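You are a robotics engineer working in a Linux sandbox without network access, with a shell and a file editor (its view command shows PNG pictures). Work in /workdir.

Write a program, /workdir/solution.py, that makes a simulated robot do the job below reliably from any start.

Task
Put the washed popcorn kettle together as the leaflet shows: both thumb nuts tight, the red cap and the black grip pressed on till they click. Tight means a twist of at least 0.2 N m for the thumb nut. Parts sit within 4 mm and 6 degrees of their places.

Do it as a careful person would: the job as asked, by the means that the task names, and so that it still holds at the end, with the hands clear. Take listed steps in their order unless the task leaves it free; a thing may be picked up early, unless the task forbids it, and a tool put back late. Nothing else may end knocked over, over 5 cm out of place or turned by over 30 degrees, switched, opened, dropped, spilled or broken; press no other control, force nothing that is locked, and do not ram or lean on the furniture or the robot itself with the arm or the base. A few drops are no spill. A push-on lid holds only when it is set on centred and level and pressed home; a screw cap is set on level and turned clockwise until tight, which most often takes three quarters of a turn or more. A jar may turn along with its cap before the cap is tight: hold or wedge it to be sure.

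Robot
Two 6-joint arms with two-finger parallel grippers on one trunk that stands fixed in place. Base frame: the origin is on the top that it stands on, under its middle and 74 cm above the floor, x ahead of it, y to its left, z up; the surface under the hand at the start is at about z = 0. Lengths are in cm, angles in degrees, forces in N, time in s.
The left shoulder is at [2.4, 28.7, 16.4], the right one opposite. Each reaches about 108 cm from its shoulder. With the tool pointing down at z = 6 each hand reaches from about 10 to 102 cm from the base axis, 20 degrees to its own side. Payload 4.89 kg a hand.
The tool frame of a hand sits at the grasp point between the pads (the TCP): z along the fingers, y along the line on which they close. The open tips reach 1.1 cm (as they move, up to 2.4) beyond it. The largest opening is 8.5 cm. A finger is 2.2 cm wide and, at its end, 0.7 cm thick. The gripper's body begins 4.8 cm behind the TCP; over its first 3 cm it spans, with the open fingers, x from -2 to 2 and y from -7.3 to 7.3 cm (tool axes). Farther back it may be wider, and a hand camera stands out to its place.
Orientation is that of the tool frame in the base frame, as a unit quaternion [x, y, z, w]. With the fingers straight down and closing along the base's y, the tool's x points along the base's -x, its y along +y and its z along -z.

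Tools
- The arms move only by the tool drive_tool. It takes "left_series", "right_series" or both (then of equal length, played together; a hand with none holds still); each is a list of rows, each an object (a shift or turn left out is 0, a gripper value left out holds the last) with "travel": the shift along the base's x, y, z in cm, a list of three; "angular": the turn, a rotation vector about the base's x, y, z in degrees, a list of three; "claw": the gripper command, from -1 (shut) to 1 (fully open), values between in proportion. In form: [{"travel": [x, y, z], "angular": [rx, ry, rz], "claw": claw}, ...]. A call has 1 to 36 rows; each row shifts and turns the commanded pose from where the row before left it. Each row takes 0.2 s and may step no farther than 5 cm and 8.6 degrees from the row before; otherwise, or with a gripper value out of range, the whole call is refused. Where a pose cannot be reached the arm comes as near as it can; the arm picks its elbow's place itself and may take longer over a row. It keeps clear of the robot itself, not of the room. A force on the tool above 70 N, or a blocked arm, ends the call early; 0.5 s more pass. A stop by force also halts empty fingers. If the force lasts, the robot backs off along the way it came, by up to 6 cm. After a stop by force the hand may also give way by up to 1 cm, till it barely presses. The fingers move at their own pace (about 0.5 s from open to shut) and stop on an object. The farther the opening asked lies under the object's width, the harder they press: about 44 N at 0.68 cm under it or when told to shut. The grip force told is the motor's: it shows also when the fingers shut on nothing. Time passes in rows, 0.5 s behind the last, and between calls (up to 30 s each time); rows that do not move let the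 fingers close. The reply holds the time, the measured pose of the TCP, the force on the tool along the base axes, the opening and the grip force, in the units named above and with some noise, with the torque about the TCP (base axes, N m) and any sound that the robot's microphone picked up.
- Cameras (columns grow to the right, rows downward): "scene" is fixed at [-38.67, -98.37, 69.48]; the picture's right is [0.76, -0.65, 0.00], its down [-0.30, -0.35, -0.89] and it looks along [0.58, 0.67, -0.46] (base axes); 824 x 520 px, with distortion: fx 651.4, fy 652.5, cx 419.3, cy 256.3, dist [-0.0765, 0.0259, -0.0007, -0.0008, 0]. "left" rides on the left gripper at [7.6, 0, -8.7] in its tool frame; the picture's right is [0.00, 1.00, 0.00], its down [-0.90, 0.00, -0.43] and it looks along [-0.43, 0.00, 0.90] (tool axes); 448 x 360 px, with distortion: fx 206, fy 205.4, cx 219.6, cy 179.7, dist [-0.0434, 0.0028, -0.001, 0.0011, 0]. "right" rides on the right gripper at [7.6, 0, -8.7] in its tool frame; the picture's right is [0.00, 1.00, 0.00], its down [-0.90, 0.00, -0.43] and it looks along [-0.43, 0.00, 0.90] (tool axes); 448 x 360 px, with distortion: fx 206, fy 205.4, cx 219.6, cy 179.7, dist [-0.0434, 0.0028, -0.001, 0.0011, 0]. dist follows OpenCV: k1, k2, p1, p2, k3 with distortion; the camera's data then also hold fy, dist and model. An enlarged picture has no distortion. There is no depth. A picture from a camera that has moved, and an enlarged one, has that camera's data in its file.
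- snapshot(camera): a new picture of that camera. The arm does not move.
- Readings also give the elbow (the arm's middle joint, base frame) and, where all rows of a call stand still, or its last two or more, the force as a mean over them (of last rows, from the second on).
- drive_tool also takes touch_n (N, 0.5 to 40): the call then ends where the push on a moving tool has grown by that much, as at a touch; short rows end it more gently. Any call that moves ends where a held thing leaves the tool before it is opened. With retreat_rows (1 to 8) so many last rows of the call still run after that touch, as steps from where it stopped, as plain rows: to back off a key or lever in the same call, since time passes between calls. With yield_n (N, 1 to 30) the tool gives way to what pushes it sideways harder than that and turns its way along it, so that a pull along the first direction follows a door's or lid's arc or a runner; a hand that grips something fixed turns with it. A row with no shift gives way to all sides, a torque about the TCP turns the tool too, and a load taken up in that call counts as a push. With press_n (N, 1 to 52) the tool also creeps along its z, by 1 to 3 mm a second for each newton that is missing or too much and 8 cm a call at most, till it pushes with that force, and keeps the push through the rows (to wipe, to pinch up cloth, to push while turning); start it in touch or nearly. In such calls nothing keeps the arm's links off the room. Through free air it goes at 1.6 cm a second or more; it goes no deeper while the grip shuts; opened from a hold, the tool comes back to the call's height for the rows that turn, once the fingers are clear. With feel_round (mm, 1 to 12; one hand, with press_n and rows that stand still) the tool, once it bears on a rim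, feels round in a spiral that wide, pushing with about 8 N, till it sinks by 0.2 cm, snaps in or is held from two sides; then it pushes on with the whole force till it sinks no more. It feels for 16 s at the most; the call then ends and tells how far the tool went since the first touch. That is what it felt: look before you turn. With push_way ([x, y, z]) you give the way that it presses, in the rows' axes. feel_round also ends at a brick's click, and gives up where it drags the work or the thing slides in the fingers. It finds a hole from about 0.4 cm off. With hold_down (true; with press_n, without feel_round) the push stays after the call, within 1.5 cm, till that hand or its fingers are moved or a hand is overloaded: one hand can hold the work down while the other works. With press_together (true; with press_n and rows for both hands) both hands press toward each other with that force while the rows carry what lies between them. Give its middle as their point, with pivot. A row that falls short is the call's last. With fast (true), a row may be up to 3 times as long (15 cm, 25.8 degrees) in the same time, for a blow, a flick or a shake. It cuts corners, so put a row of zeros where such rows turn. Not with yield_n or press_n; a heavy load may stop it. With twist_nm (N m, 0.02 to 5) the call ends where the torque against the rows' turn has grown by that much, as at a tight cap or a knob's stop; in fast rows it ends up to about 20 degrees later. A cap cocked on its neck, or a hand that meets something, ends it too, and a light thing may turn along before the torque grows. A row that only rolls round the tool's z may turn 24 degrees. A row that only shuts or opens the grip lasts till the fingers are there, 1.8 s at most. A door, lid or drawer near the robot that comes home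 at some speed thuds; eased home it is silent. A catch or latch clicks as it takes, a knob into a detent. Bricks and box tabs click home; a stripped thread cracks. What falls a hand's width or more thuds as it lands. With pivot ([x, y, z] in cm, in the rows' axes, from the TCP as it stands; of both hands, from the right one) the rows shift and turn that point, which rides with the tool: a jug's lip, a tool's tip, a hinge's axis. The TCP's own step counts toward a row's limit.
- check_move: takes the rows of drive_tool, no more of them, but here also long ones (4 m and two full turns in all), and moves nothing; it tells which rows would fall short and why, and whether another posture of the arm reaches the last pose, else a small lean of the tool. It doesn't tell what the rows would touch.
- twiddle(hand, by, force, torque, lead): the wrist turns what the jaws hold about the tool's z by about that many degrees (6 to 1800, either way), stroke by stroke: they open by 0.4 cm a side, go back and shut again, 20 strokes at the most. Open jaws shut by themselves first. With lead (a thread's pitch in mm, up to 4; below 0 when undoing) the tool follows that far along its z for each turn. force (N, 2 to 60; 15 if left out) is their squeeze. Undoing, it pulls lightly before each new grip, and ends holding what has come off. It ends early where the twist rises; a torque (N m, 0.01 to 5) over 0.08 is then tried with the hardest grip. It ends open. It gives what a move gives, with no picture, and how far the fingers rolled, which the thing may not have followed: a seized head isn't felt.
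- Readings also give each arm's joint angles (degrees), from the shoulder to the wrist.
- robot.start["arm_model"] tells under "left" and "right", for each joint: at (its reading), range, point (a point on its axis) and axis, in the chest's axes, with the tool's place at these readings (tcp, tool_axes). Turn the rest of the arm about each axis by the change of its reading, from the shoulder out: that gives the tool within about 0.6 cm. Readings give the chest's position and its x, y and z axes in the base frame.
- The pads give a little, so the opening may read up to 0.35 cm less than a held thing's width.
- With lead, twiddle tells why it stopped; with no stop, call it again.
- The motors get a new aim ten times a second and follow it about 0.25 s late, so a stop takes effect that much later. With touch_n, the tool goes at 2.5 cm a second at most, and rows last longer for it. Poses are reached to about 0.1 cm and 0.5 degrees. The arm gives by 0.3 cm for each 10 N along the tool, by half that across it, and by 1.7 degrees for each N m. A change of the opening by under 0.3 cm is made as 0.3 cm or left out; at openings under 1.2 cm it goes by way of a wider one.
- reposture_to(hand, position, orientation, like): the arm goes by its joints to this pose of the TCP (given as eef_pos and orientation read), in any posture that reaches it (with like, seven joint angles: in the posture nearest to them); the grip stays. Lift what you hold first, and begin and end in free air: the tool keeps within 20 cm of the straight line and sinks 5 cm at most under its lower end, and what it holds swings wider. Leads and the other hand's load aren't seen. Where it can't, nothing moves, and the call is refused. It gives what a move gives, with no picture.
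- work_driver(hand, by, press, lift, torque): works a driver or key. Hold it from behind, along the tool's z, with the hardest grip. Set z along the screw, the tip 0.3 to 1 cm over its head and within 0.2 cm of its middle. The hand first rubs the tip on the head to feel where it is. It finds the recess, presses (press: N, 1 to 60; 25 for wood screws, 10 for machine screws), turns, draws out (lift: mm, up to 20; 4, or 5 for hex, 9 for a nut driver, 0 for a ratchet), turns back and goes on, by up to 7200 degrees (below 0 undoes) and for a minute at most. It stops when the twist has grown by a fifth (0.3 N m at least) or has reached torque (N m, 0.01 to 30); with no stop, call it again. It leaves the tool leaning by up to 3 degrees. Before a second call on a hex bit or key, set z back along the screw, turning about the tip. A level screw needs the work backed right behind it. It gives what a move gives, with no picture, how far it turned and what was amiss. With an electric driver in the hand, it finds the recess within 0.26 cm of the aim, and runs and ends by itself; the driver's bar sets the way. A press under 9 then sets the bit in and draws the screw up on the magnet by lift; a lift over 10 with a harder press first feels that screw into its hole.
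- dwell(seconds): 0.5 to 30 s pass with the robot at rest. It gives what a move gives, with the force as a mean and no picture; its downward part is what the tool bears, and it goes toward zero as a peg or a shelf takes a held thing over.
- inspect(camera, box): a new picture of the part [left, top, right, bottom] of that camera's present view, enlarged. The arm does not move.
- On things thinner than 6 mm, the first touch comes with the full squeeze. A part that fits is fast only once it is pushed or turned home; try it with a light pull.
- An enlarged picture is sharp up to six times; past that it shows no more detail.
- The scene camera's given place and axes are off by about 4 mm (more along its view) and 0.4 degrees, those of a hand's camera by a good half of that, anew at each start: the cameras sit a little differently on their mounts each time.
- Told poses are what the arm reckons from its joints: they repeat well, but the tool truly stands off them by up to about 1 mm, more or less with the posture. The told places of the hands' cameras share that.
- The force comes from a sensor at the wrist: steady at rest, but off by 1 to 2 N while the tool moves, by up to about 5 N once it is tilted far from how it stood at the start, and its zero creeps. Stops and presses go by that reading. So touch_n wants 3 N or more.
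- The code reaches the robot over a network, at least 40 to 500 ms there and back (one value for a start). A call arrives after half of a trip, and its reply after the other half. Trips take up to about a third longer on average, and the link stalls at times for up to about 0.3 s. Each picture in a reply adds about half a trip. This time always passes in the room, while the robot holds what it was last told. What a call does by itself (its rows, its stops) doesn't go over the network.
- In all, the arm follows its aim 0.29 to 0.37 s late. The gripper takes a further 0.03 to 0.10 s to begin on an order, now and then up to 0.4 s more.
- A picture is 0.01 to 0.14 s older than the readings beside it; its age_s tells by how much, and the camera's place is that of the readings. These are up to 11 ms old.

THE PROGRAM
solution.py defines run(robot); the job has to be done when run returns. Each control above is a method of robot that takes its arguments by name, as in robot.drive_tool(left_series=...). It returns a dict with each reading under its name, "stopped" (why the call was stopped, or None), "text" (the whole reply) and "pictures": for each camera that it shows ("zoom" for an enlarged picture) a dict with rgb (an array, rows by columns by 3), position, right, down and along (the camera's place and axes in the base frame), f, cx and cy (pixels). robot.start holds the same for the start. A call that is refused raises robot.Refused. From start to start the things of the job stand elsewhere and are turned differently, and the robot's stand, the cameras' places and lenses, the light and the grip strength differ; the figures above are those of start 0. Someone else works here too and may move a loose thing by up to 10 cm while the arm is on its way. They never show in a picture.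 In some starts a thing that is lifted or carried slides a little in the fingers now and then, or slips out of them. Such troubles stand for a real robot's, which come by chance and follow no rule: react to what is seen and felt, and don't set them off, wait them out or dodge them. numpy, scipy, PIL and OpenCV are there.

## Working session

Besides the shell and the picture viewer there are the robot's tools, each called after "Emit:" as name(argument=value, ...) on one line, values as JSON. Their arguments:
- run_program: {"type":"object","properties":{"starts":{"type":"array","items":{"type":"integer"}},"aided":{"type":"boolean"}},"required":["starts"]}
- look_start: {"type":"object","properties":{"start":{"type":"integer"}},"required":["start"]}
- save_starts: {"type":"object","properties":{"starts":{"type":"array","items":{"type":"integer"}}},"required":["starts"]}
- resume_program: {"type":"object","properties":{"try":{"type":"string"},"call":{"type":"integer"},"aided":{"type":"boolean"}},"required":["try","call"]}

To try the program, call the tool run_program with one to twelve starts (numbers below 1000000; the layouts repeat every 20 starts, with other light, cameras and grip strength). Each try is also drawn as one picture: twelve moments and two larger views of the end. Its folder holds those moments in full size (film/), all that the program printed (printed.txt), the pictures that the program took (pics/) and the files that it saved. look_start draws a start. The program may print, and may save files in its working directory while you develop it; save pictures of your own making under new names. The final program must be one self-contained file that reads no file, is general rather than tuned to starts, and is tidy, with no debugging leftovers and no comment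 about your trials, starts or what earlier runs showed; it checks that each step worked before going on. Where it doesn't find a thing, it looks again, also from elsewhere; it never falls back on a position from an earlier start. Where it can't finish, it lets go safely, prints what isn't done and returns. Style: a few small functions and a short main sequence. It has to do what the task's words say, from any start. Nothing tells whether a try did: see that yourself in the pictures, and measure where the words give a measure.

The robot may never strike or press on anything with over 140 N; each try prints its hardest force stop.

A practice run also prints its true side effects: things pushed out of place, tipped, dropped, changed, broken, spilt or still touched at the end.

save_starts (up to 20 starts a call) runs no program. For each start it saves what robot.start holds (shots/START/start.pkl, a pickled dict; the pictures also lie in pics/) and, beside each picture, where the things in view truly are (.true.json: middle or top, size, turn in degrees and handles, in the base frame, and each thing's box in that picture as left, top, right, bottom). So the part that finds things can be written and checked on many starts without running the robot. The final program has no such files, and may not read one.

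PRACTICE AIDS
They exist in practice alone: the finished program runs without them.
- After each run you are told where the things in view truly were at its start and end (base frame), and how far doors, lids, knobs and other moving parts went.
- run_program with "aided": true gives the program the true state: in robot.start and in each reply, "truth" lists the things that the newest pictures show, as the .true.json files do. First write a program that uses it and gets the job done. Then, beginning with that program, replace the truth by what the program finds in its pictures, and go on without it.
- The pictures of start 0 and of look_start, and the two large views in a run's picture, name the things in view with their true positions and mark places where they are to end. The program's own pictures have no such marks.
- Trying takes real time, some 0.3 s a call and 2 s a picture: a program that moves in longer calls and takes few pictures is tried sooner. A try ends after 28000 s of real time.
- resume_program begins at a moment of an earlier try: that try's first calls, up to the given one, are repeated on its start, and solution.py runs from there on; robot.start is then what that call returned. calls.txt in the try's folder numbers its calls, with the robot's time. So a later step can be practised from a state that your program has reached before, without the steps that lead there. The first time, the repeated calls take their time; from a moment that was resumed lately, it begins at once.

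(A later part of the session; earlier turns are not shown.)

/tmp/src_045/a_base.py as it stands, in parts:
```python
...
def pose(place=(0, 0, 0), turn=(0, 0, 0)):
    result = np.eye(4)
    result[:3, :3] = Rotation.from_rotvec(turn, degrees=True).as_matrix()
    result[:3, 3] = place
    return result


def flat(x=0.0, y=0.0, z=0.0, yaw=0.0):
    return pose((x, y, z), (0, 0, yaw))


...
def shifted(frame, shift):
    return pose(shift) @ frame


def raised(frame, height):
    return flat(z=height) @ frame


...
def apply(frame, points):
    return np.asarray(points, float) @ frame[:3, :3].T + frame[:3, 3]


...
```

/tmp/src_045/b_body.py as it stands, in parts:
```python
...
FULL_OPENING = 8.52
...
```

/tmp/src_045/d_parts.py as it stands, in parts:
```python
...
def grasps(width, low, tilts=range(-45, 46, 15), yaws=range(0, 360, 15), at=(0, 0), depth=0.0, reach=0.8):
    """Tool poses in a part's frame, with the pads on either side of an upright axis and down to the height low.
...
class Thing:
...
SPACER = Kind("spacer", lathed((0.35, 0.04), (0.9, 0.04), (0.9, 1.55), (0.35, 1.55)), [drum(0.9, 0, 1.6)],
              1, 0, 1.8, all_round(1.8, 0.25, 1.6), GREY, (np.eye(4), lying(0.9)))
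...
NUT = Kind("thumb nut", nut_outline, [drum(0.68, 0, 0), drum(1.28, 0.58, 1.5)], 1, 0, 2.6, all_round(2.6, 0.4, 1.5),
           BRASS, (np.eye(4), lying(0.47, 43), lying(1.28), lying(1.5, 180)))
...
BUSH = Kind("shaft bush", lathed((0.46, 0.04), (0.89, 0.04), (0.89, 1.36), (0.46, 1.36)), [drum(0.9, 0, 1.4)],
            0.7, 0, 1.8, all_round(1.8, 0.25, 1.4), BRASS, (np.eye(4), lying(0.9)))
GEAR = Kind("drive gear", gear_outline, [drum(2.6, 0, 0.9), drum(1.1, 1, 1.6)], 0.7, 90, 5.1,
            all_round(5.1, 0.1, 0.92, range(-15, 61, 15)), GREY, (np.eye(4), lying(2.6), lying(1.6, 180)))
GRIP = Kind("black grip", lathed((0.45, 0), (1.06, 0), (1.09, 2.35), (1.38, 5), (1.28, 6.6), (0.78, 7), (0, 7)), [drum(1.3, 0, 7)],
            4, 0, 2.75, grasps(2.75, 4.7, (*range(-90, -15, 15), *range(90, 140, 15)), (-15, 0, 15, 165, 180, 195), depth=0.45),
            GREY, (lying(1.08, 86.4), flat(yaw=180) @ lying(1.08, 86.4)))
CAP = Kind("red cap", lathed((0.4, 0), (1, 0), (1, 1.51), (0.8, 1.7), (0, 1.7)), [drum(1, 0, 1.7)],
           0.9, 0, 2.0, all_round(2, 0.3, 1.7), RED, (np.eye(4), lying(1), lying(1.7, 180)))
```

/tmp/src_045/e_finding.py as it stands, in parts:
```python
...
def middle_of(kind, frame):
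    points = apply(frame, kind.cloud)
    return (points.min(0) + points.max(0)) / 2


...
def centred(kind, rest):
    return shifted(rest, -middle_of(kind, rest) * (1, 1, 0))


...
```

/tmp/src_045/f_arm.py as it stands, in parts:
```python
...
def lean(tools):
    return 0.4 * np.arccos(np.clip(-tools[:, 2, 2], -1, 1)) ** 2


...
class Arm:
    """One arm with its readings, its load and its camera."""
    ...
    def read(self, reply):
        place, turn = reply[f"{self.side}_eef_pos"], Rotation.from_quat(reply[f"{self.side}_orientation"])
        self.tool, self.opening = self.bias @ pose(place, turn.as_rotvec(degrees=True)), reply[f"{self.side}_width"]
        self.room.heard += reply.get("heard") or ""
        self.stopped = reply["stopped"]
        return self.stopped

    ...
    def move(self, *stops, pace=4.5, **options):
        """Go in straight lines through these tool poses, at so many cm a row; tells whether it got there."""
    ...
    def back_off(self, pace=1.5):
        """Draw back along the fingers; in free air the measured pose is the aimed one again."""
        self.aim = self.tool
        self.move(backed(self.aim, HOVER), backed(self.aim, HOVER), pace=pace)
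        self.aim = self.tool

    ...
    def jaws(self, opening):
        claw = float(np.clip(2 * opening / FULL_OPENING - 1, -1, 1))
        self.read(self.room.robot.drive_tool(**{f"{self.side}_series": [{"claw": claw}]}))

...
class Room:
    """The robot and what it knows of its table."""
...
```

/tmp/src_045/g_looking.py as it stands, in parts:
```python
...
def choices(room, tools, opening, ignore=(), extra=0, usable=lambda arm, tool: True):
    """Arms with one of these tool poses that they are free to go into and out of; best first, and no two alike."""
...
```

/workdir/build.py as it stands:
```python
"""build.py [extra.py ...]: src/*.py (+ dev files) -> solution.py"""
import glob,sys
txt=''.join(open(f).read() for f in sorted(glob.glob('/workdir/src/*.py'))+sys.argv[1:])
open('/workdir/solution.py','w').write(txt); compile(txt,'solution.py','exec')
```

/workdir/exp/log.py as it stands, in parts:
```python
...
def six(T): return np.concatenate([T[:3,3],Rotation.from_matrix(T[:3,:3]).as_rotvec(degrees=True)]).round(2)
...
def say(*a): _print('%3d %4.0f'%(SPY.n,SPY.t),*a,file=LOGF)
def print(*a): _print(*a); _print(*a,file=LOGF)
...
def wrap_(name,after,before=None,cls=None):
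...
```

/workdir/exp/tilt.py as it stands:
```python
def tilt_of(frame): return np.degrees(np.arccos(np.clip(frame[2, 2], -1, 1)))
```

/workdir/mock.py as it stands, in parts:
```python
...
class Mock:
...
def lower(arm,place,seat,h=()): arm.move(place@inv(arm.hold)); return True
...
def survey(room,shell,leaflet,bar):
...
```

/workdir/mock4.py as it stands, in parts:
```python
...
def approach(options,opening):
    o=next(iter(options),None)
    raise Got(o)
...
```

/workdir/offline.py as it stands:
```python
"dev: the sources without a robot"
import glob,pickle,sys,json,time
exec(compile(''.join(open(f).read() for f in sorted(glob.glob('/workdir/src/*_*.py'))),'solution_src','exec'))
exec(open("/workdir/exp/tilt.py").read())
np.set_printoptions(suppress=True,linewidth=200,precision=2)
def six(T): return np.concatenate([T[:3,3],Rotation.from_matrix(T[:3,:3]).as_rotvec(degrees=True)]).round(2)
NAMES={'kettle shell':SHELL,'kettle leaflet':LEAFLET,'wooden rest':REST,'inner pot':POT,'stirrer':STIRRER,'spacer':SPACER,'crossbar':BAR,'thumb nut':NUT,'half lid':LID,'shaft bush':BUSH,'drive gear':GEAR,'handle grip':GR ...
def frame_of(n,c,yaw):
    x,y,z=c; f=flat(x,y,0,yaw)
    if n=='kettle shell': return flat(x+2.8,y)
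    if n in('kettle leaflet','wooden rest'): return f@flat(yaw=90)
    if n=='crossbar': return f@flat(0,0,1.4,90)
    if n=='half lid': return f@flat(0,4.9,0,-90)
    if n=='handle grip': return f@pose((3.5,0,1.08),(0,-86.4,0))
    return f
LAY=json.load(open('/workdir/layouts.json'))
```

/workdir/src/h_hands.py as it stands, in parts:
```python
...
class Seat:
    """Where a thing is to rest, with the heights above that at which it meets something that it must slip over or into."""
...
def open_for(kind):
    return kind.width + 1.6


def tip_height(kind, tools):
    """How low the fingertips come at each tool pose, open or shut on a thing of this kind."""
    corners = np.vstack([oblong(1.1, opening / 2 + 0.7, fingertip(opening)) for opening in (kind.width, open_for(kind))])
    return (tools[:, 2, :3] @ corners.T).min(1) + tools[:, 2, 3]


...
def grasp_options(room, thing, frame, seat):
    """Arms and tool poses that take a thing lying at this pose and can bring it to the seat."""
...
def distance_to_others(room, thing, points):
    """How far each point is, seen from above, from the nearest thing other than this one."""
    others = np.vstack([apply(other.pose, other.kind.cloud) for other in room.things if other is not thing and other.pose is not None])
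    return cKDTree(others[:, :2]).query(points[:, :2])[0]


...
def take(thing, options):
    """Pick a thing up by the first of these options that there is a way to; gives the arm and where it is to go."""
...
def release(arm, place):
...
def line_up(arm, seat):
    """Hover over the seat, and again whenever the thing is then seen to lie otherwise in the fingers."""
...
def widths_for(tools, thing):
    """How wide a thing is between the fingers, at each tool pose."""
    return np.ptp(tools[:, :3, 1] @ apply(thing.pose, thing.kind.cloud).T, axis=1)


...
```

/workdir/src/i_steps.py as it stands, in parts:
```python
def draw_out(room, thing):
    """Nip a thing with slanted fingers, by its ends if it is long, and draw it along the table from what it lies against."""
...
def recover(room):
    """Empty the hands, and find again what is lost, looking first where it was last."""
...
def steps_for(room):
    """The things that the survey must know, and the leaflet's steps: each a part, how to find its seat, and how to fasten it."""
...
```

Emit:
resume_program(try="046_start196", call=716, aided=true)

```text
start 196: the program ran to its end; ended at 1423 s after 105 calls; force stops 0; side effects: none; picture: runs/048_start196/film.png
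truly, at the start (base frame, cm): inner pot middle [50.9, 29.6, 4.1], turned -98.0 degrees; stirrer middle [31.1, -22.8, 6.3], turned 64.0 degrees; crossbar middle [45.5, -24.0, 1.7], turned -90.0 degrees; spacer middle [6.9, -22.7, 0.8], turned -30.0 degrees; spacer middle [42.6, -39.6, 0.8], turned 40.0 degrees; half lid middle [32.3, 26.3, 1.5], turned -84.0 degrees; shaft bush middle [36.4, -41.4, 0.7], turned 170.0 degrees; drive gear middle [22.7, 44.7, 0.8], turned -16.0 degrees; thumb nut middle [50.6, -42.3, 0.8], turned 136.0 degrees; thumb nut middle [49.7, -49.5, 0.8], turned 130.0 degrees; shaft cap middle [10.4, -14.5, 0.9], turned 4.0 degrees; handle grip middle [32.3, 40.7, 1.3], turned 165.0 degrees; kettle leaflet middle [64.2, -25.0, 13.3], turned -88.0 degrees; wooden rest middle [45.5, -24.0, 0.7], turned -90.0 degrees; pod stand leaflet middle [88.6, 32.0, 13.3], turned 90.0 degrees; kettle shell middle [32.2, 3.0, 6.2], turned -90.0 degrees
truly, at the end (base frame, cm): inner pot middle [34.9, 2.9, 6.3], turned -98.0 degrees; stirrer middle [34.9, 3.0, 8.8], turned 90.0 degrees; crossbar middle [35.0, 3.0, 10.8], turned -90.0 degrees; spacer middle [35.0, -7.3, 9.8], turned 167.0 degrees; half lid middle [39.9, 2.9, 11.2], turned 90.0 degrees; half lid middle [30.0, 3.1, 11.2], turned -90.0 degrees; shaft bush middle [34.9, 3.0, 11.8], turned 94.0 degrees; drive gear middle [34.9, 3.0, 13.3], turned 0.0 degrees; thumb nut middle [35.0, 13.4, 11.8], turned 160.0 degrees; thumb nut middle [34.9, -7.4, 11.8], turned 151.0 degrees; shaft cap middle [34.9, 3.0, 15.0], turned 49.0 degrees; handle grip middle [22.0, 3.0, 10.3], turned 40.0 degrees
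```

```bash
cd /workdir && cat runs/048_start196/log.txt | cut -c1-200
```

```text
  3 1274   >> find
  4 1275    jaws 8.52 8.5 [44.24 38.93 37.31] [-2.7, -1.8, -0.5]
  8 1280    jaws 8.52 8.5 [38.05 27.93 24.07] [-4.4, -2.8, -0.7]
 12 1283    see l black grip 0.62 at [23.46 33.51  1.08] yaw 165.5 tilt 86 n 183 d [ 0.34 -0.13] 0.3 true-c [-0.1 -0.  -0. ] yaw 86.0 tilt 86
 12 1283    see l black grip 0.32 at [30.29 32.16  1.08] yaw -8.0 tilt 86 n 196 d [0.42 0.3 ] 6.8 
 13 1285    jaws 8.52 8.5 [55.97 13.99 36.09] [-2.6, -1.3, -0.6]
 17 1288    see l black grip 0.78 at [23.34 33.45  1.08] yaw 165.2 tilt 86 n 175 d [ 0.47 -0.18] 0.0 true-c [-0.  0. -0.] yaw 86.0 tilt 86
 17 1288    see l black grip 0.43 at [29.94 31.26  1.08] yaw -20.5 tilt 86 n 205 d [ 0.31 -0.6 ] -5.7 
 17 1288 ===== black grip [23.3 33.5] real 358
 18 1290    jaws 6 5.98 [44.   35.95 38.05] [-2.1, -1.6, -0.4]
 21 1294    see l peg 1.00 at [22.01  3.04 -0.  ] yaw -0.1 tilt 0 n 56 d [-0.01  0.02] 0.0 
 22 1296    jaws 4.35 4.36 [23.08  3.6  19.91] [-0.9, -0.6, 0.0]
 25 1300    see l black grip 0.78 at [23.34 33.47  1.08] yaw 165.3 tilt 86 n 175 d [-0.01  0.02] 0.1 true-c [-0.  0. -0.] yaw 86.0 tilt 86
 25 1300    see l black grip 0.78 at [23.34 33.47  1.08] yaw 165.3 tilt 86 n 175 d [-0.    0.02] 0.1 true-c [-0.  0. -0.] yaw 86.0 tilt 86
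 25 1300    see l black grip 0.38 at [30.13 32.15  1.08] yaw -8.5 tilt 86 n 198 d [0.03 0.47] 6.2 
 32 1311    jaws 0 2.77 [29.5  31.88  2.8 ] [-3.6, -2.8, 0.4]
 33 1311    shut 0.84 w 2.77 [ 0.    0.   -0.01  0.35 -0.    0.02]
 33 1311    free 0.89 w 2.77 [-0.07 -0.    0.02 -0.02  1.61 -0.  ]
 35 1313   took left lean 41/45 hold [ 3.67 -0.05  5.49] w 2.77
 38 1319    free 0.99 w 2.66 [ 0.33 -0.05  0.05 -0.44 -2.53 -0.01]
 38 1319   SLID [ 0.33 -0.05  0.05 -0.44 -2.53  0.01] w 2.66
 41 1321    free 0.98 w 2.77 [ 0.04 -0.01 -0.02 -0.01 -0.05 -0.  ]
 41 1321   firm  w 2.77
 46 1329     sink -0.02 [22.63  4.12 14.69] F [-2.8, -1.4, -0.7] calls 2
 46 1329   thread 2.13 hop [0. 0. 0.]
 48 1332     sink 0.62 [22.64  4.12 13.3 ] F [-2.5, -1.1, 0.2] calls 2
 48 1332   lower True part-seat [ 0.01 -0.04  0.02]
 49 1333    jaws 3.75 3.74 [22.64  4.12 13.3 ] [-2.6, -0.9, -0.9]
 51 1335    see l black grip 0.90 at [21.97  2.98  6.9 ] yaw -0.2 tilt 0 n 174 d [-0.04 -0.06] -0.0 true-c [0. 0. 0.] yaw 40.0 tilt 0
 51 1335    shut 0.90 w 3.74 [ 0.  0.  0.  0.  0. -0.]
 51 1335    free 0.91 w 3.74 [ 0.04  0.07  0.06 -0.75  0.38 -0.  ]
 51 1335    see l black grip 0.90 at [21.97  2.98  6.9 ] yaw -0.2 tilt 0 n 174 d [0. 0.] -0.0 true-c [0. 0. 0.] yaw 40.0 tilt 0
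 52 1337    jaws 0 0.0 [25.22  8.6  18.01] [-2.7, -1.2, -0.7]
 59 1348     sink 0.98 [21.96  2.97 16.31] F [-0.6, -0.2, 1.7] calls 2
 60 1351   press 16 [21.96, 2.94, 16.32] [-2.5, 1.7, 14.2] [0.16, 0.01, 0.0]
 61 1353   press 20 [21.97, 2.93, 16.31] [-2.7, 2.4, 19.3] [0.19, 0.07, 0.0]
 62 1355   press 24 [21.96, 2.95, 16.3] [-2.6, 2.2, 23.8] [0.23, 0.05, 0.0]
 63 1358   HEARD snap
 63 1358   press 28 [21.94, 2.93, 16.19] [-4.7, 5.3, 26.9] [0.23, 0.12, 0.01]
 64 1361   press_home black grip True
 64 1361 ===== red cap [ 10.4 -14.5] real 459
 65 1362    jaws 6 6.01 [21.96  2.93 22.14] [-0.5, -0.7, 0.1]
 68 1367    see l shaft 0.98 at [34.95  2.95  2.5 ] yaw 0.3 tilt 0 n 109 d [-0.07 -0.03] 0.5 
 69 1369    jaws 3.6 3.6 [36.04  3.59 26.04] [-1.6, -0.7, 0.0]
 72 1372    see l red cap 1.00 at [ 10.42 -14.49   0.  ] yaw -0.0 tilt 0 n 76 d [0.02 0.01] -0.0 true-c [-0.  -0.   0.1] yaw 4.0 tilt 0
 72 1372    see l red cap 1.00 at [ 10.42 -14.49   0.  ] yaw -0.0 tilt 0 n 76 d [0.02 0.01] -0.0 true-c [-0.  -0.   0.1] yaw 4.0 tilt 0
 72 1372    see l red cap 0.35 at [  9.61 -14.65   1.  ] yaw -169.9 tilt 90 n 127 d [-1.64 -0.15] -169.9 
 72 1372    see l red cap 0.53 at [ 10.39 -14.49   1.7 ] yaw -180.0 tilt 180 n 76 d [-0.02  0.01] 0.0 true-c [ 0. -0.  0.] yaw 4.0 tilt 0
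 76 1380    jaws 0 2.02 [ 10.85 -14.49   2.93] [-1.8, -1.0, 0.4]
 77 1380    shut 1.00 w 2.02 [-0.01  0.01  0.    0.    0.    0.  ]
 77 1380    free 1.00 w 2.02 [ 0.02  0.   -0.02  0.01 -0.43  0.  ]
 79 1382   took left lean 15/15 hold [-0.34  0.01  2.94] w 2.02
 82 1386    free 0.97 w 2.02 [ 0.01 -0.02  0.04  0.03  0.09  0.  ]
 82 1386   firm  w 2.02
 88 1395     sink 0.07 [35.21  3.3  17.5 ] F [-1.4, -0.7, 0.0] calls 1
 88 1395   thread 0.85 hop [0. 0. 0.]
 90 1398     sink 0.60 [35.27  3.29 17.18] F [-1.2, -0.4, 1.1] calls 2
 90 1398   lower True part-seat [ 0.01  0.05 -0.  ]
 91 1399    jaws 3.0 2.95 [35.27  3.29 17.18] [-1.2, -0.5, 0.3]
 93 1401    see l red cap 0.98 at [34.99  2.99 14.25] yaw 0.3 tilt 0 n 96 d [0.03 0.03] 0.0 true-c [0. 0. 0.] yaw 49.0 tilt 0
 93 1401    shut 0.98 w 2.95 [-0. -0.  0.  0.  0.  0.]
 93 1401    free 0.99 w 2.95 [-0.01 -0.01  0.02 -0.24  0.19 -0.  ]
 93 1401    see l red cap 0.98 at [34.99  2.99 14.25] yaw 0.3 tilt 0 n 96 d [-0. -0.] 0.0 true-c [0. 0. 0.] yaw 49.0 tilt 0
 94 1402    jaws 0 0.0 [36.5   4.52 23.91] [-1.4, -1.0, -0.3]
 99 1412     sink 0.96 [34.99  2.94 18.34] F [-1.2, -0.5, 2.5] calls 2
100 1414   HEARD snap
100 1414   press 16 [34.94, 2.95, 18.23] [-2.7, -0.2, 13.6] [0.03, -0.09, -0.01]
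101 1417   press_home red cap True
105 1423 END real 534 cpu 7
```

```bash
cd /workdir && cat mock4.py | head -70; sed -n 108,160p src/d_parts.py; grep -n "def centred" -B1 -A22 src/e_finding.py
```

```text
"dev: parts lying against obstacles"
exec(open('/workdir/mock.py').read().split("if __name__")[0])
from multiprocessing import Pool
import collections
def sight(room,thing): return True
def find(*a): pass
Arm.travel=lambda s,g,*a:s.move(g)
class Got(Exception): pass
def approach(options,opening):
    o=next(iter(options),None)
    raise Got(o)
def can(f,room,thing):
    try: f(room,thing)
    except Got as g: return g.args[0] is not None
    except Trouble: return False
def one(n):
    global LAYOUT,LOG
    rng=np.random.default_rng(n); out=[]
    LAYOUT=LAY[str(n%20)]; LOG=[]; room=Room(Mock()); marks,steps=steps_for(room); survey(room,*marks)
    room.things[-1].pose=flat(*marks[2].pose[:2,3],0,yaw_of(marks[2].pose)); rest_=room.things[-1]
    for a in room.arms: a.travel(a.park)
    for thing,find_seat,_ in steps:
        seat=find_seat(); k=thing.kind; start=thing.pose
        if len(k.rests)>1 or k is LID:
          for what in ('shell','shell','rest')+(('shell',)*3 if k is GRIP else ()):
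            if what=='rest' and start[1,3]>0: continue
            ob=marks[0] if what=='shell' else rest_; tree=cKDTree(apply(ob.pose,ob.kind.cloud))
            a=np.arctan2(*(start-ob.pose)[1::-1,3])+rng.normal(0,.7) if what=='shell' else rng.uniform(1.5,4.7)
            body=flat(yaw=rng.uniform(0,360))@centred(k,k.rests[rng.integers(len(k.rests)) if k is not GEAR else rng.choice([0,2])]); gap=rng.uniform(.25,.8)
            for r in np.arange(22,0,-.1):
                thing.pose=shifted(body,ob.pose[:3,3]+r*np.array([np.cos(a),np.sin(a),0]))
                if tree.query(apply(thing.pose,k.cloud))[0].min()<gap: break
            tools=thing.pose@k.grasps; tools=tools[(tip_height(k,tools)>.05)&(lean(tools)<.6)]
            g=next(choices(room,tools,open_for(k),[thing]),None) is not None
            out.append((k.name,what,g,can(pinch_up,room,thing),can(draw_out,room,thing) if 'draw_out' in globals() else False))
        thing.pose=seat.place
    return out
with Pool(4) as p: R=sum(p.map(one,range(20)),[])
for key in sorted({r[:2] for r in R}):
    X=np.array([r[2:] for r in R if r[:2]==key]); print(key,len(X),'grasp/pinch/push',X.mean(0),'grasp|pinch %.2f any %.2f'%(X[:,:2].any(1).mean(),X.any(1).mean()))
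def all_round(width, low, height, tilts=range(-45, 61, 15)):
    """Grasps of a small round part from above and from below, with those by which it can be laid on its side and stood up."""
    slanted = grasps(width, 0.12, [tilt for tilt in tilts if abs(tilt) == 45], reach=min(width - 1.8, 0.8))
    upper = np.vstack([grasps(width, low, tilts), slanted])
    return np.vstack([upper, lying(height, 180) @ upper, grasps(width, 1.25, (90, -90), depth=min(width / 2 - 0.3, 1.2))])


def lying(height, angle=90):
    return pose((0, 0, height), (0, -angle, 0))


@dataclass(eq=False)
class Kind:
    name: str
    outline: object                 # its strokes as seen from an eye, in its own frame
    pieces: list                    # points on its surface, for each convex piece of it
    level: float = 0.0              # the height at which its shape shows from above
    period: int = 0                 # it looks the same after this turn (0: it is round)
    width: float = 0.0              # between the pads
    grasps: np.ndarray = None
    tint: int = GREY
    rests: tuple = (np.eye(4),)     # the ways in which it can lie on a level top, from the usual one to the worst
    snags: tuple = ()               # the ways in which it can hang on an edge, just above its seat
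    sway: float = 180.0             # how far it may be turned from facing the robot
    sure: float = 0.5               # the share of its outline that a close look must find
    shown: float = 0.5              # the share of its outline that a look should have in view

    def __post_init__(self):
        self.cloud = np.vstack(self.pieces)
        self.size = np.ptp(self.cloud, axis=0).max()


@dataclass(eq=False)
class Thing:
    kind: Kind
    pose: np.ndarray = None         # None while it is not found
    home: np.ndarray = None         # where it last lay on the table


STUDS, STUD_TOP, PEG, PEG_TOP, KNOB = ((0, 10.4), (0, -10.4)), 12.32, (-13.0, 0), 9.03, (4.8, 0)
NUT_HOME, PITCH = 11.1, 0.1         # the height of the crossbar's top, and the studs' thread
STAND = np.vstack([drum(4.5, 0, 8), block((-12, -2.8, 8.5), (7, 2.8, 10.5)),
                   apply(pose((0, 0, 10), (0, -13, 0)), drum(3.2, 0, 88)[::7])])
BOARD = pose((-9.65, 0, 0), (0, 25, 0))
SHELL = Kind("shell", shell_outline,
             [drum(8.8, 0, 7), block((-14.3, -1.2, 5.7), (-8.5, 1.2, 6.5)), drum(0.4, 6.5, PEG_TOP, PEG),
              *[block((-1.2, y - 1.7, 6.5), (1.2, y + 1.7, 9)) for y in (-10, 10)],
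              *[drum(0.3, 9, STUD_TOP, at) for at in STUDS]], 7, 360)
LEAFLET = Kind("leaflet", leaflet_outline, [apply(BOARD, block((0, -21, 0), (0, 21, 29.2), 1.2))], 0, 360, sway=30, shown=1)
REST = Kind("wooden rest", None,
            [block((-0.5, -7, 0), (0.5, 7, 0.5)), *[block((-3.5, y - 0.5, 0), (3.5, y + 0.5, 1.4)) for y in (-7, 7)]])
STUD = Kind("stud", lambda eye: [post(eye, 0.3, STUD_TOP, 1.1)], [drum(0.3, 11.2, STUD_TOP)], sure=0.7)
HANDLE_PEG = Kind("peg", lambda eye: [post(eye, 0.4, PEG_TOP, 1.8)], [drum(0.4, 7.2, PEG_TOP)], sure=0.7)
18-
19:def centred(kind, rest):
20-    return shifted(rest, -middle_of(kind, rest) * (1, 1, 0))
21-
22-
23-def turns_freely(kind, frame):
24-    """Whether a turn about the vertical leaves the thing as it is."""
25-    return not kind.period and abs(frame[2, 2]) > 0.99
26-
27-
28-def grid(area, step):
29-    return np.stack(np.meshgrid(*[np.arange(*span, step) for span in np.transpose(area)], 0, indexing="ij"), -1)[:, :, 0]
30-
31-
32-def stencil(shape, whole, step):
33-    """A filter that gives the mean within a level shape, less the mean on the free table just round it."""
34-    size, band = int(np.abs(whole).max() / step) + 7, 1.4 / step
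35-    within = np.zeros((2 * size + 1, 2 * size + 1), np.float32)
36-    shrink = 1 - np.minimum(0.3 / np.maximum(norm(shape, axis=1, keepdims=True), 0.1), 1)
37-    for share in (1, 0.8, 0.6, 0.4):
38-        within[tuple(np.round(shape * shrink * share / step + size).astype(int).T)] = 1
39-    hulls = [cv2.convexHull(np.round(points[:, ::-1] / step + size).astype(np.int32)) for points in (shape, whole)]
40-    near, away = [cv2.distanceTransform(cv2.fillConvexPoly(np.ones(within.shape, np.uint8), hull, 0), cv2.DIST_L2, 5) for hull in hulls]
41-    around = (away > 0.4 * band) & (near <= band)
```

```bash
cd /workdir && cat > exp/sab2.py <<'E'
def screw_down(room,nut): return True
wrap_('draw_out',lambda r,m,*a: say('  drawn'),lambda *a: say('  >> draw_out'))
_fit_on=fit_on; RNG=np.random.default_rng()
def plan_shove(room,thing):
    k=thing.kind; shell=room.things[0]; tree=cKDTree(apply(shell.pose,shell.kind.cloud)); start=thing.pose
    for _ in range(40):
        a=np.arctan2(*(start-shell.pose)[1::-1,3])+RNG.normal(0,.6)
        body=flat(yaw=RNG.uniform(0,360))@centred(k,k.rests[RNG.choice([0,0,1]) if k in (SPACER,BUSH,CAP) else 0])
        for r in np.arange(22,0,-.1):
            target=shifted(body,shell.pose[:3,3]*(1,1,0)+r*np.array([np.cos(a),np.sin(a),0]))
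            if tree.query(apply(target,k.cloud))[0].min()<.45: break
        tools=target@k.grasps; tools=tools[(tip_height(k,tools)>.05)&(lean(tools)<.6)]
        if next(choices(room,tools,open_for(k),[thing]),None) is not None: continue
        middle,opening=middle_of(k,target),min(k.size+1.6,FULL_OPENING)
        tools=np.vstack([grasps(opening-1.6,0.15,(-45,-30,30,45,60),at=middle[:2],reach=reach) for reach in (0.5,0)])
        tools=tools[np.abs(widths_for(tools,Thing(k,target))-(opening-1.5))<0.9]
        if not len(tools): continue
        o=next(choices(room,tools,opening,[thing]),None)
        if o is None: continue
        d=np.array([*(-7*o[1][:2,2]),0]); goal=Seat(shifted(target,d))
        if distance_to_others(room,thing,apply(goal.place,k.cloud)).min()<1.5: continue
        opts=[(*x,goal) for x in grasp_options(room,thing,thing.pose,goal)]
        if opts: return opts,goal,o,d,opening,target
def fit_on(room,thing,find_seat):
    k=thing.kind
    try:
        if k in (SPACER,NUT,BUSH,GEAR,GRIP,CAP):
            p=plan_shove(room,thing)
            if p:
                opts,goal,(arm2,tool),d,opening,target=p
                say('##### SABOTAGE',k.name,six(target))
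                with suppress(Trouble):
                    arm,_=take(thing,opts); place=line_up(arm,goal); lower(arm,place,goal); release(arm,place)
                    arm2,t=approach(iter([(arm2,shifted(tool,d))]),opening)
                    arm2.move(t,touch_n=5); arm2.jaws(opening-2.8); arm2.move(raised(t,.1),raised(tool,.1),pace=.5,touch_n=6); arm2.jaws(opening); arm2.back_off()
                    thing.pose=None; thing.home=target; say('##### SHOVED')
                recover(room)
        _fit_on(room,thing,find_seat); say('##### OK',k.name)
    except Trouble as e:
        say('##### FAILED',k.name,e)
        if thing.pose is None: room.things.remove(thing)
        if k in (NUT,SPACER): raise
def fasten(room,thing,action): pass
E
python3 build.py exp/tilt.py exp/log.py exp/sab2.py; python3 - <<'E'
import sys; sys.path.insert(0,'/workdir')
exec(open('/workdir/mock.py').read().split("if __name__")[0])
LAYOUT=LAY['3']; LOG=[]
def sight(room,thing): return True
Arm.travel=lambda s,g,*a:s.move(g)
room=Room(Mock()); marks,steps=steps_for(room); survey(room,*marks)
for t,_,_ in steps:
    p=t.pose
    try: draw_out(room,t); print(t.kind.name,t.kind.size,'drawn')
    except Exception as e: print(t.kind.name,t.kind.size,repr(e))
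    t.pose=p
E
```

```text
inner pot 16.0 Trouble('no hand gets to it')
stirrer 13.6 Trouble('no hand gets to it')
spacer 1.8 drawn
spacer 1.8 drawn
crossbar 23.6 Trouble('no hand gets to it')
thumb nut 2.5490794913152883 drawn
thumb nut 2.5490794913152883 drawn
half lid 15.993872301131372 drawn
half lid 15.993872301131372 drawn
shaft bush 1.8 drawn
drive gear 5.2 drawn
black grip 7.0 drawn
red cap 1.9876883405951378 drawn
```

Emit:
run_program(starts=[181,187,192,196], aided=true)

```text
start 181: the program ran to its end; ended at 1361 s after 830 calls; force stops 0; side effects: none; picture: runs/049_start181/film.png
truly, at the start (base frame, cm): inner pot middle [54.5, 17.1, 4.1], turned -172.0 degrees; stirrer middle [29.0, -30.0, 6.3], turned -65.0 degrees; crossbar middle [46.2, -32.3, 1.7], turned -111.0 degrees; spacer middle [10.9, -18.2, 0.8], turned 79.0 degrees; half lid middle [4.4, 16.9, 1.5], turned 112.0 degrees; spacer middle [14.5, -22.3, 0.8], turned 140.0 degrees; half lid middle [21.2, 15.7, 1.5], turned -49.0 degrees; shaft bush middle [38.5, -47.0, 0.7], turned -174.0 degrees; drive gear middle [40.3, 43.0, 0.8], turned 79.0 degrees; thumb nut middle [45.7, -54.6, 0.8], turned -97.0 degrees; shaft cap middle [20.2, -44.7, 0.9], turned -143.0 degrees; handle grip middle [25.5, 36.6, 1.3], turned -111.0 degrees; kettle leaflet middle [63.9, -34.0, 13.3], turned -90.0 degrees; wooden rest middle [46.2, -32.3, 0.7], turned -111.0 degrees; kettle shell middle [32.2, -7.0, 6.2], turned -90.0 degrees; pod stand leaflet middle [88.6, 22.0, 13.3], turned 90.0 degrees
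truly, at the end (base frame, cm): inner pot middle [35.0, -6.8, 6.3], turned 160.0 degrees; stirrer middle [35.0, -6.9, 8.8], turned -90.0 degrees; crossbar middle [34.9, -6.9, 10.9], turned -90.0 degrees; spacer middle [34.9, 3.5, 9.8], turned 81.0 degrees; half lid middle [4.4, 16.9, 1.5], turned 112.0 degrees; spacer middle [35.0, -17.3, 9.8], turned 160.0 degrees; half lid middle [21.2, 15.7, 1.5], turned -49.0 degrees; shaft bush middle [38.5, -47.0, 0.7], turned -174.0 degrees; drive gear middle [40.3, 43.0, 0.8], turned 79.0 degrees; thumb nut middle [35.0, 3.4, 12.4], turned -142.0 degrees; thumb nut middle [25.3, -10.6, 0.8], turned 31.0 degrees; shaft cap middle [20.2, -44.7, 0.9], turned -143.0 degrees; handle grip middle [25.5, 36.6, 1.3], turned -111.0 degrees
spacer: no hand gets to it
spacer: no hand gets to it
spacer: no hand gets to it
thumb nut: no hand gets to it
thumb nut: no hand gets to it
thumb nut: no hand gets to it
thumb nut: no hand gets to it
thumb nut: no hand gets to it
thumb nut: no hand gets to it
thumb nut: no hand gets to it
thumb nut: no hand gets to it
thumb nut: no hand gets to it
thumb nut: no hand gets to it
thumb nut: no hand gets to it
thumb nut: no hand gets to it
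thumb nut: no hand gets to it
thumb nut: no hand gets to it
thumb nut: no hand gets to it
thumb nut: no hand gets to it
thumb nut: no hand gets to it
Stopped: the thumb nut could not be fitted. Not done: thumb nut, half lid, half lid, shaft bush, drive gear, black grip, red cap.

start 187: the program ran to its end; ended at 1161 s after 809 calls; force stops 0; side effects: none; picture: runs/049_start187/film.png
truly, at the start (base frame, cm): inner pot middle [59.1, 24.4, 4.1], turned -125.0 degrees; stirrer middle [22.6, -18.4, 6.3], turned -87.0 degrees; crossbar middle [45.4, -28.2, 1.7], turned -87.0 degrees; spacer middle [35.4, -37.7, 0.8], turned -130.0 degrees; half lid middle [14.1, 27.7, 1.5], turned 90.0 degrees; spacer middle [12.1, -29.6, 0.8], turned -26.0 degrees; half lid middle [29.1, 20.6, 1.5], turned -4.0 degrees; shaft bush middle [49.7, -0.5, 0.7], turned -166.0 degrees; drive gear middle [31.7, 34.0, 0.8], turned 36.0 degrees; thumb nut middle [37.6, -20.0, 0.8], turned 40.0 degrees; thumb nut middle [26.7, -43.0, 0.8], turned 102.0 degrees; shaft cap middle [32.8, -25.9, 0.9], turned -69.0 degrees; handle grip middle [37.6, 45.3, 1.3], turned 72.0 degrees; kettle leaflet middle [63.2, -16.6, 13.3], turned -89.0 degrees; wooden rest middle [45.4, -28.2, 0.7], turned -87.0 degrees; decaf pod carton middle [85.5, -19.0, 5.0], turned 95.0 degrees
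truly, at the end (base frame, cm): inner pot middle [35.0, 3.0, 6.3], turned -94.0 degrees; stirrer middle [35.0, 3.0, 8.8], turned -91.0 degrees; crossbar middle [35.0, 3.0, 10.9], turned 90.0 degrees; half lid middle [39.9, 3.0, 11.2], turned 90.0 degrees; half lid middle [30.0, 2.9, 11.2], turned -90.0 degrees; drive gear middle [34.9, 2.9, 13.3], turned -91.0 degrees; thumb nut middle [35.0, 13.4, 12.4], turned -145.0 degrees; thumb nut middle [35.0, -7.4, 12.4], turned -2.0 degrees; shaft cap middle [34.9, 2.9, 15.1], turned -131.0 degrees; handle grip middle [22.0, 3.0, 10.4], turned 83.0 degrees
black grip: no hand gets to it
black grip: no hand gets to it
black grip: no hand gets to it
The kettle is put together.

start 192: the program ran to its end; ended at 1454 s after 915 calls; force stops 0; side effects: none; picture: runs/049_start192/film.png
truly, at the start (base frame, cm): inner pot middle [56.6, 25.3, 4.1], turned -22.0 degrees; crossbar middle [44.8, -22.7, 1.7], turned -85.0 degrees; spacer middle [46.9, 2.1, 0.8], turned -106.0 degrees; half lid middle [11.8, 27.8, 1.5], turned -137.0 degrees; spacer middle [36.4, -19.6, 0.8], turned -103.0 degrees; half lid middle [36.7, 26.5, 1.5], turned -76.0 degrees; shaft bush middle [37.2, -28.9, 0.7], turned -167.0 degrees; drive gear middle [20.4, 47.3, 0.8], turned -150.0 degrees; thumb nut middle [30.4, -40.7, 0.8], turned 173.0 degrees; thumb nut middle [30.9, -35.4, 0.8], turned 139.0 degrees; shaft cap middle [23.5, -41.9, 0.9], turned -173.0 degrees; handle grip middle [37.7, 44.8, 1.3], turned 61.0 degrees; kettle leaflet middle [63.2, -24.4, 13.3], turned -92.0 degrees; wooden rest middle [44.8, -22.7, 0.7], turned -85.0 degrees; kettle shell middle [32.2, 3.0, 6.2], turned -90.0 degrees;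 decaf pod carton middle [85.5, -19.0, 5.0], turned 95.0 degrees
truly, at the end (base frame, cm): inner pot middle [35.4, 2.5, 6.3], turned 14.0 degrees; stirrer middle [35.4, 2.6, 8.8], turned -176.0 degrees; crossbar middle [35.4, 2.6, 10.9], turned -85.0 degrees; half lid middle [40.2, 3.0, 11.2], turned 96.0 degrees; half lid middle [30.5, 2.2, 11.2], turned -85.0 degrees; drive gear middle [35.4, 2.6, 13.3], turned -86.0 degrees; thumb nut middle [36.3, -7.8, 12.4], turned -143.0 degrees; thumb nut middle [34.4, 13.0, 12.4], turned -130.0 degrees; shaft cap middle [35.4, 2.6, 15.1], turned 1.0 degrees; handle grip middle [22.4, 1.4, 10.4], turned 87.0 degrees
shaft bush: no hand gets to it
shaft bush: no hand gets to it
shaft bush: no hand gets to it
shaft bush: the right arm did not get there: stopped in row 13 (right hand): the held thing left the tool; the commanded pose is now the measured one
drive gear: the right arm did not get there: stopped in row 18 (right hand): the held thing left the tool; the commanded pose is now the measured one
red cap: no hand gets to it
red cap: no hand gets to it
red cap: no hand gets to it
red cap: it is not where it was seen
The kettle is put together.

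start 196: the program ran to its end; ended at 1425 s after 868 calls; force stops 0; side effects: none; picture: runs/049_start196/film.png
truly, at the start (base frame, cm): inner pot middle [50.9, 29.6, 4.1], turned -98.0 degrees; stirrer middle [31.1, -22.8, 6.3], turned 64.0 degrees; crossbar middle [45.5, -24.0, 1.7], turned -90.0 degrees; spacer middle [6.9, -22.7, 0.8], turned -30.0 degrees; spacer middle [42.6, -39.6, 0.8], turned 40.0 degrees; half lid middle [32.3, 26.3, 1.5], turned -84.0 degrees; shaft bush middle [36.4, -41.4, 0.7], turned 170.0 degrees; drive gear middle [22.7, 44.7, 0.8], turned -16.0 degrees; thumb nut middle [50.6, -42.3, 0.8], turned 136.0 degrees; thumb nut middle [49.7, -49.5, 0.8], turned 130.0 degrees; shaft cap middle [10.4, -14.5, 0.9], turned 4.0 degrees; handle grip middle [32.3, 40.7, 1.3], turned 165.0 degrees; kettle leaflet middle [64.2, -25.0, 13.3], turned -88.0 degrees; wooden rest middle [45.5, -24.0, 0.7], turned -90.0 degrees; pod stand leaflet middle [88.6, 32.0, 13.3], turned 90.0 degrees; kettle shell middle [32.2, 3.0, 6.2], turned -90.0 degrees
truly, at the end (base frame, cm): inner pot middle [35.0, 3.0, 6.3], turned -98.0 degrees; stirrer middle [35.0, 3.0, 8.8], turned 90.0 degrees; crossbar middle [35.0, 2.9, 10.9], turned -90.0 degrees; spacer middle [35.0, -7.4, 9.8], turned -127.0 degrees; half lid middle [40.0, 3.0, 11.2], turned 90.0 degrees; half lid middle [30.0, 3.1, 11.2], turned -90.0 degrees; shaft bush middle [35.0, 3.0, 11.8], turned 172.0 degrees; drive gear middle [35.0, 3.0, 13.3], turned 0.0 degrees; thumb nut middle [35.0, 13.4, 12.4], turned -147.0 degrees; thumb nut middle [35.0, -7.4, 12.4], turned -22.0 degrees; shaft cap middle [35.0, 3.0, 15.1], turned -31.0 degrees; handle grip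 middle [22.0, 3.0, 10.4], turned -7.0 degrees
spacer: no hand gets to it
spacer: no hand gets to it
spacer: no hand gets to it
spacer: it lies otherwise than it seemed
red cap: no hand gets to it
red cap: no hand gets to it
red cap: no hand gets to it
The kettle is put together.
```

```bash
cd /workdir; for s in 181 187 192 196; do echo "== $s"; grep -n "#####\|draw\|pinch\|STOPPED\|HEARD" runs/049_start$s/log.txt | cut -c1-170; done
```

```text
== 181
85:149  169 ##### OK inner pot
105:183  217 ##### OK stirrer
106:183  217 ##### SABOTAGE spacer [ 25.48 -10.41   0.     0.     0.   128.89]
118:212  287 ##### SHOVED
134:226  313   >> pinch_up
135:226  313   ! pinch_up Trouble no hand gets to it
136:226  313   >> draw_out
139:236  363   drawn
176:282  473 ##### OK spacer
177:282  473 ##### SABOTAGE spacer [ 26.   -11.6    0.     0.     0.   -69.08]
189:313  540 ##### SHOVED
219:355  634 ##### OK spacer
245:393  686 ##### OK crossbar
246:393  686 ##### SABOTAGE thumb nut [ 31.82 -16.88   0.     0.     0.    52.69]
260:420  747 ##### SHOVED
636:720  760   >> pinch_up
637:720  760   ! pinch_up Trouble no hand gets to it
638:720  760   >> draw_out
640:727  858   drawn
665:764  906 ##### OK thumb nut
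666:764  906 ##### SABOTAGE thumb nut [ 25.22 -10.56   0.     0.     0.   146.31]
681:794  976 ##### SHOVED
703:815 1031   >> pinch_up
704:815 1031   ! pinch_up Trouble no hand gets to it
705:815 1031   >> draw_out
706:815 1031   ! draw_out Trouble no hand gets to it
719:819 1031   >> pinch_up
720:819 1031   ! pinch_up Trouble no hand gets to it
721:819 1031   >> draw_out
722:819 1031   ! draw_out Trouble no hand gets to it
735:823 1031   >> pinch_up
736:823 1031   ! pinch_up Trouble no hand gets to it
737:823 1031   >> draw_out
738:823 1031   ! draw_out Trouble no hand gets to it
749:826 1031 ##### FAILED thumb nut the thumb nut could not be fitted
== 187
79:148  169 ##### OK inner pot
99:182  218 ##### OK stirrer
100:182  218 ##### SABOTAGE spacer [ 30.62  -5.99   0.    -0.    -0.   -96.53]
142:247  312 ##### OK spacer
143:247  312 ##### SABOTAGE spacer [ 30.73  -6.05   0.     0.     0.   141.71]
183:303  392 ##### OK spacer
212:351  458 ##### OK crossbar
213:351  458 ##### SABOTAGE thumb nut [30.8  -6.42  0.    0.    0.   62.44]
259:411  540 ##### OK thumb nut
260:411  540 ##### SABOTAGE thumb nut [ 31.48  -6.8    0.     0.     0.   103.59]
305:461  623 ##### OK thumb nut
331:503  676 ##### OK half lid
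353:536  724 ##### OK half lid
354:536  724 ##### SABOTAGE shaft bush [ 44.19   7.32   0.9   81.73 -60.29  81.73]
363:553  756   STOPPED drive_tool stopped in row 34 (right hand): the held thing left the tool; the commanded pose is now the measured one
390:592  813 ##### OK shaft bush
391:592  813 ##### SABOTAGE drive gear [  23.96    7.2     0.     -0.     -0.   -108.95]
433:653  917 ##### OK drive gear
434:653  917 ##### SABOTAGE black grip [ 40.57  12.12   1.08 -14.33 -85.54 -15.25]
445:679  965 ##### SHOVED
459:690  977   >> pinch_up
460:690  977   ! pinch_up Trouble no hand gets to it
461:690  977   >> draw_out
462:698 1004   drawn
490:742 1066 ##### OK black grip
491:742 1066 ##### SABOTAGE red cap [  30.87   -6.22    0.     -0.     -0.   -173.74]
533:805 1153 ##### OK red cap
== 192
78:149  174 ##### OK inner pot
97:184  224 ##### OK stirrer
98:184  224 ##### SABOTAGE spacer [31.58 -6.51  0.    0.    0.   -5.56]
110:212  285 ##### SHOVED
136:253  368 ##### OK spacer
155:281  423 ##### OK spacer
182:325  478 ##### OK crossbar
183:325  478 ##### SABOTAGE thumb nut [ 32.57  -7.13   0.     0.     0.   130.13]
193:338  499   STOPPED drive_tool stopped in row 17 (right hand): the held thing left the tool; the commanded pose is now the measured one
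222:382  562 ##### OK thumb nut
223:382  562 ##### SABOTAGE thumb nut [ 31.91  -6.83   0.     0.     0.   -20.01]
236:410  619 ##### SHOVED
266:445  682 ##### OK thumb nut
290:482  733 ##### OK half lid
312:507  769 ##### OK half lid
313:507  769 ##### SABOTAGE shaft bush [ 33.55  -6.9    0.9  119.66 -15.03 119.66]
326:538  835 ##### SHOVED
346:572  873   >> pinch_up
347:572  873   ! pinch_up Trouble no hand gets to it
348:572  873   >> draw_out
349:580  895   drawn
372:628  966   HEARD thud
373:628  966   STOPPED drive_tool stopped in row 13 (right hand): the held thing left the tool; the commanded pose is now the measured one
397:659 1006 ##### OK shaft bush
408:676 1049   STOPPED drive_tool stopped in row 18 (right hand): the held thing left the tool; the commanded pose is now the measured one
440:724 1116 ##### OK drive gear
441:724 1116 ##### SABOTAGE black grip [ 41.53  12.55   1.08  -6.07 -86.25  -6.46]
449:738 1137   STOPPED drive_tool stopped in row 13 (left hand): the held thing left the tool; the commanded pose is now the measured one
473:779 1194 ##### OK black grip
474:779 1194 ##### SABOTAGE red cap [ 24.89  -0.33   1.    99.19 -43.65  99.19]
489:810 1268 ##### SHOVED
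506:824 1294   >> pinch_up
510:835 1336   STOPPED drive_tool stopped in row 13 (left hand): the held thing left the tool; the commanded pose is now the measured one
555:911 1447 ##### OK red cap
== 196
92:161  192 ##### OK inner pot
112:198  246 ##### OK stirrer
113:198  246 ##### SABOTAGE spacer [ 45.     1.61   0.9   73.97 -66.13  73.97]
126:226  297 ##### SHOVED
149:250  332   >> pinch_up
175:297  415 ##### OK spacer
176:297  415 ##### SABOTAGE spacer [ 31.41  -6.19   0.9    7.18 -89.79   7.18]
217:357  511 ##### OK spacer
244:400  570 ##### OK crossbar
245:400  570 ##### SABOTAGE thumb nut [ 31.46  -6.68   0.     0.     0.   110.37]
260:427  636 ##### SHOVED
292:466  708 ##### OK thumb nut
293:466  708 ##### SABOTAGE thumb nut [ 32.47  -7.08   0.    -0.    -0.   -94.62]
337:522  795 ##### OK thumb nut
358:557  842 ##### OK half lid
381:594  890 ##### OK half lid
382:594  890 ##### SABOTAGE shaft bush [ 37.51  -6.11   0.9   65.88 -71.4   65.88]
396:623  955 ##### SHOVED
434:682 1052 ##### OK shaft bush
454:708 1106 ##### OK drive gear
455:708 1106 ##### SABOTAGE black grip [ 36.77  16.14   1.08  23.46 -84.08  24.99]
463:721 1127   STOPPED drive_tool stopped in row 11 (right hand): the held thing left the tool; the commanded pose is now the measured one
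489:765 1196 ##### OK black grip
490:765 1196 ##### SABOTAGE red cap [ 25.15  -0.13   1.    90.6  -52.5   90.6 ]
504:796 1277 ##### SHOVED
521:810 1305   >> pinch_up
522:810 1305   ! pinch_up Trouble no hand gets to it
523:810 1305   >> draw_out
526:820 1344   drawn
554:864 1418 ##### OK red cap
```

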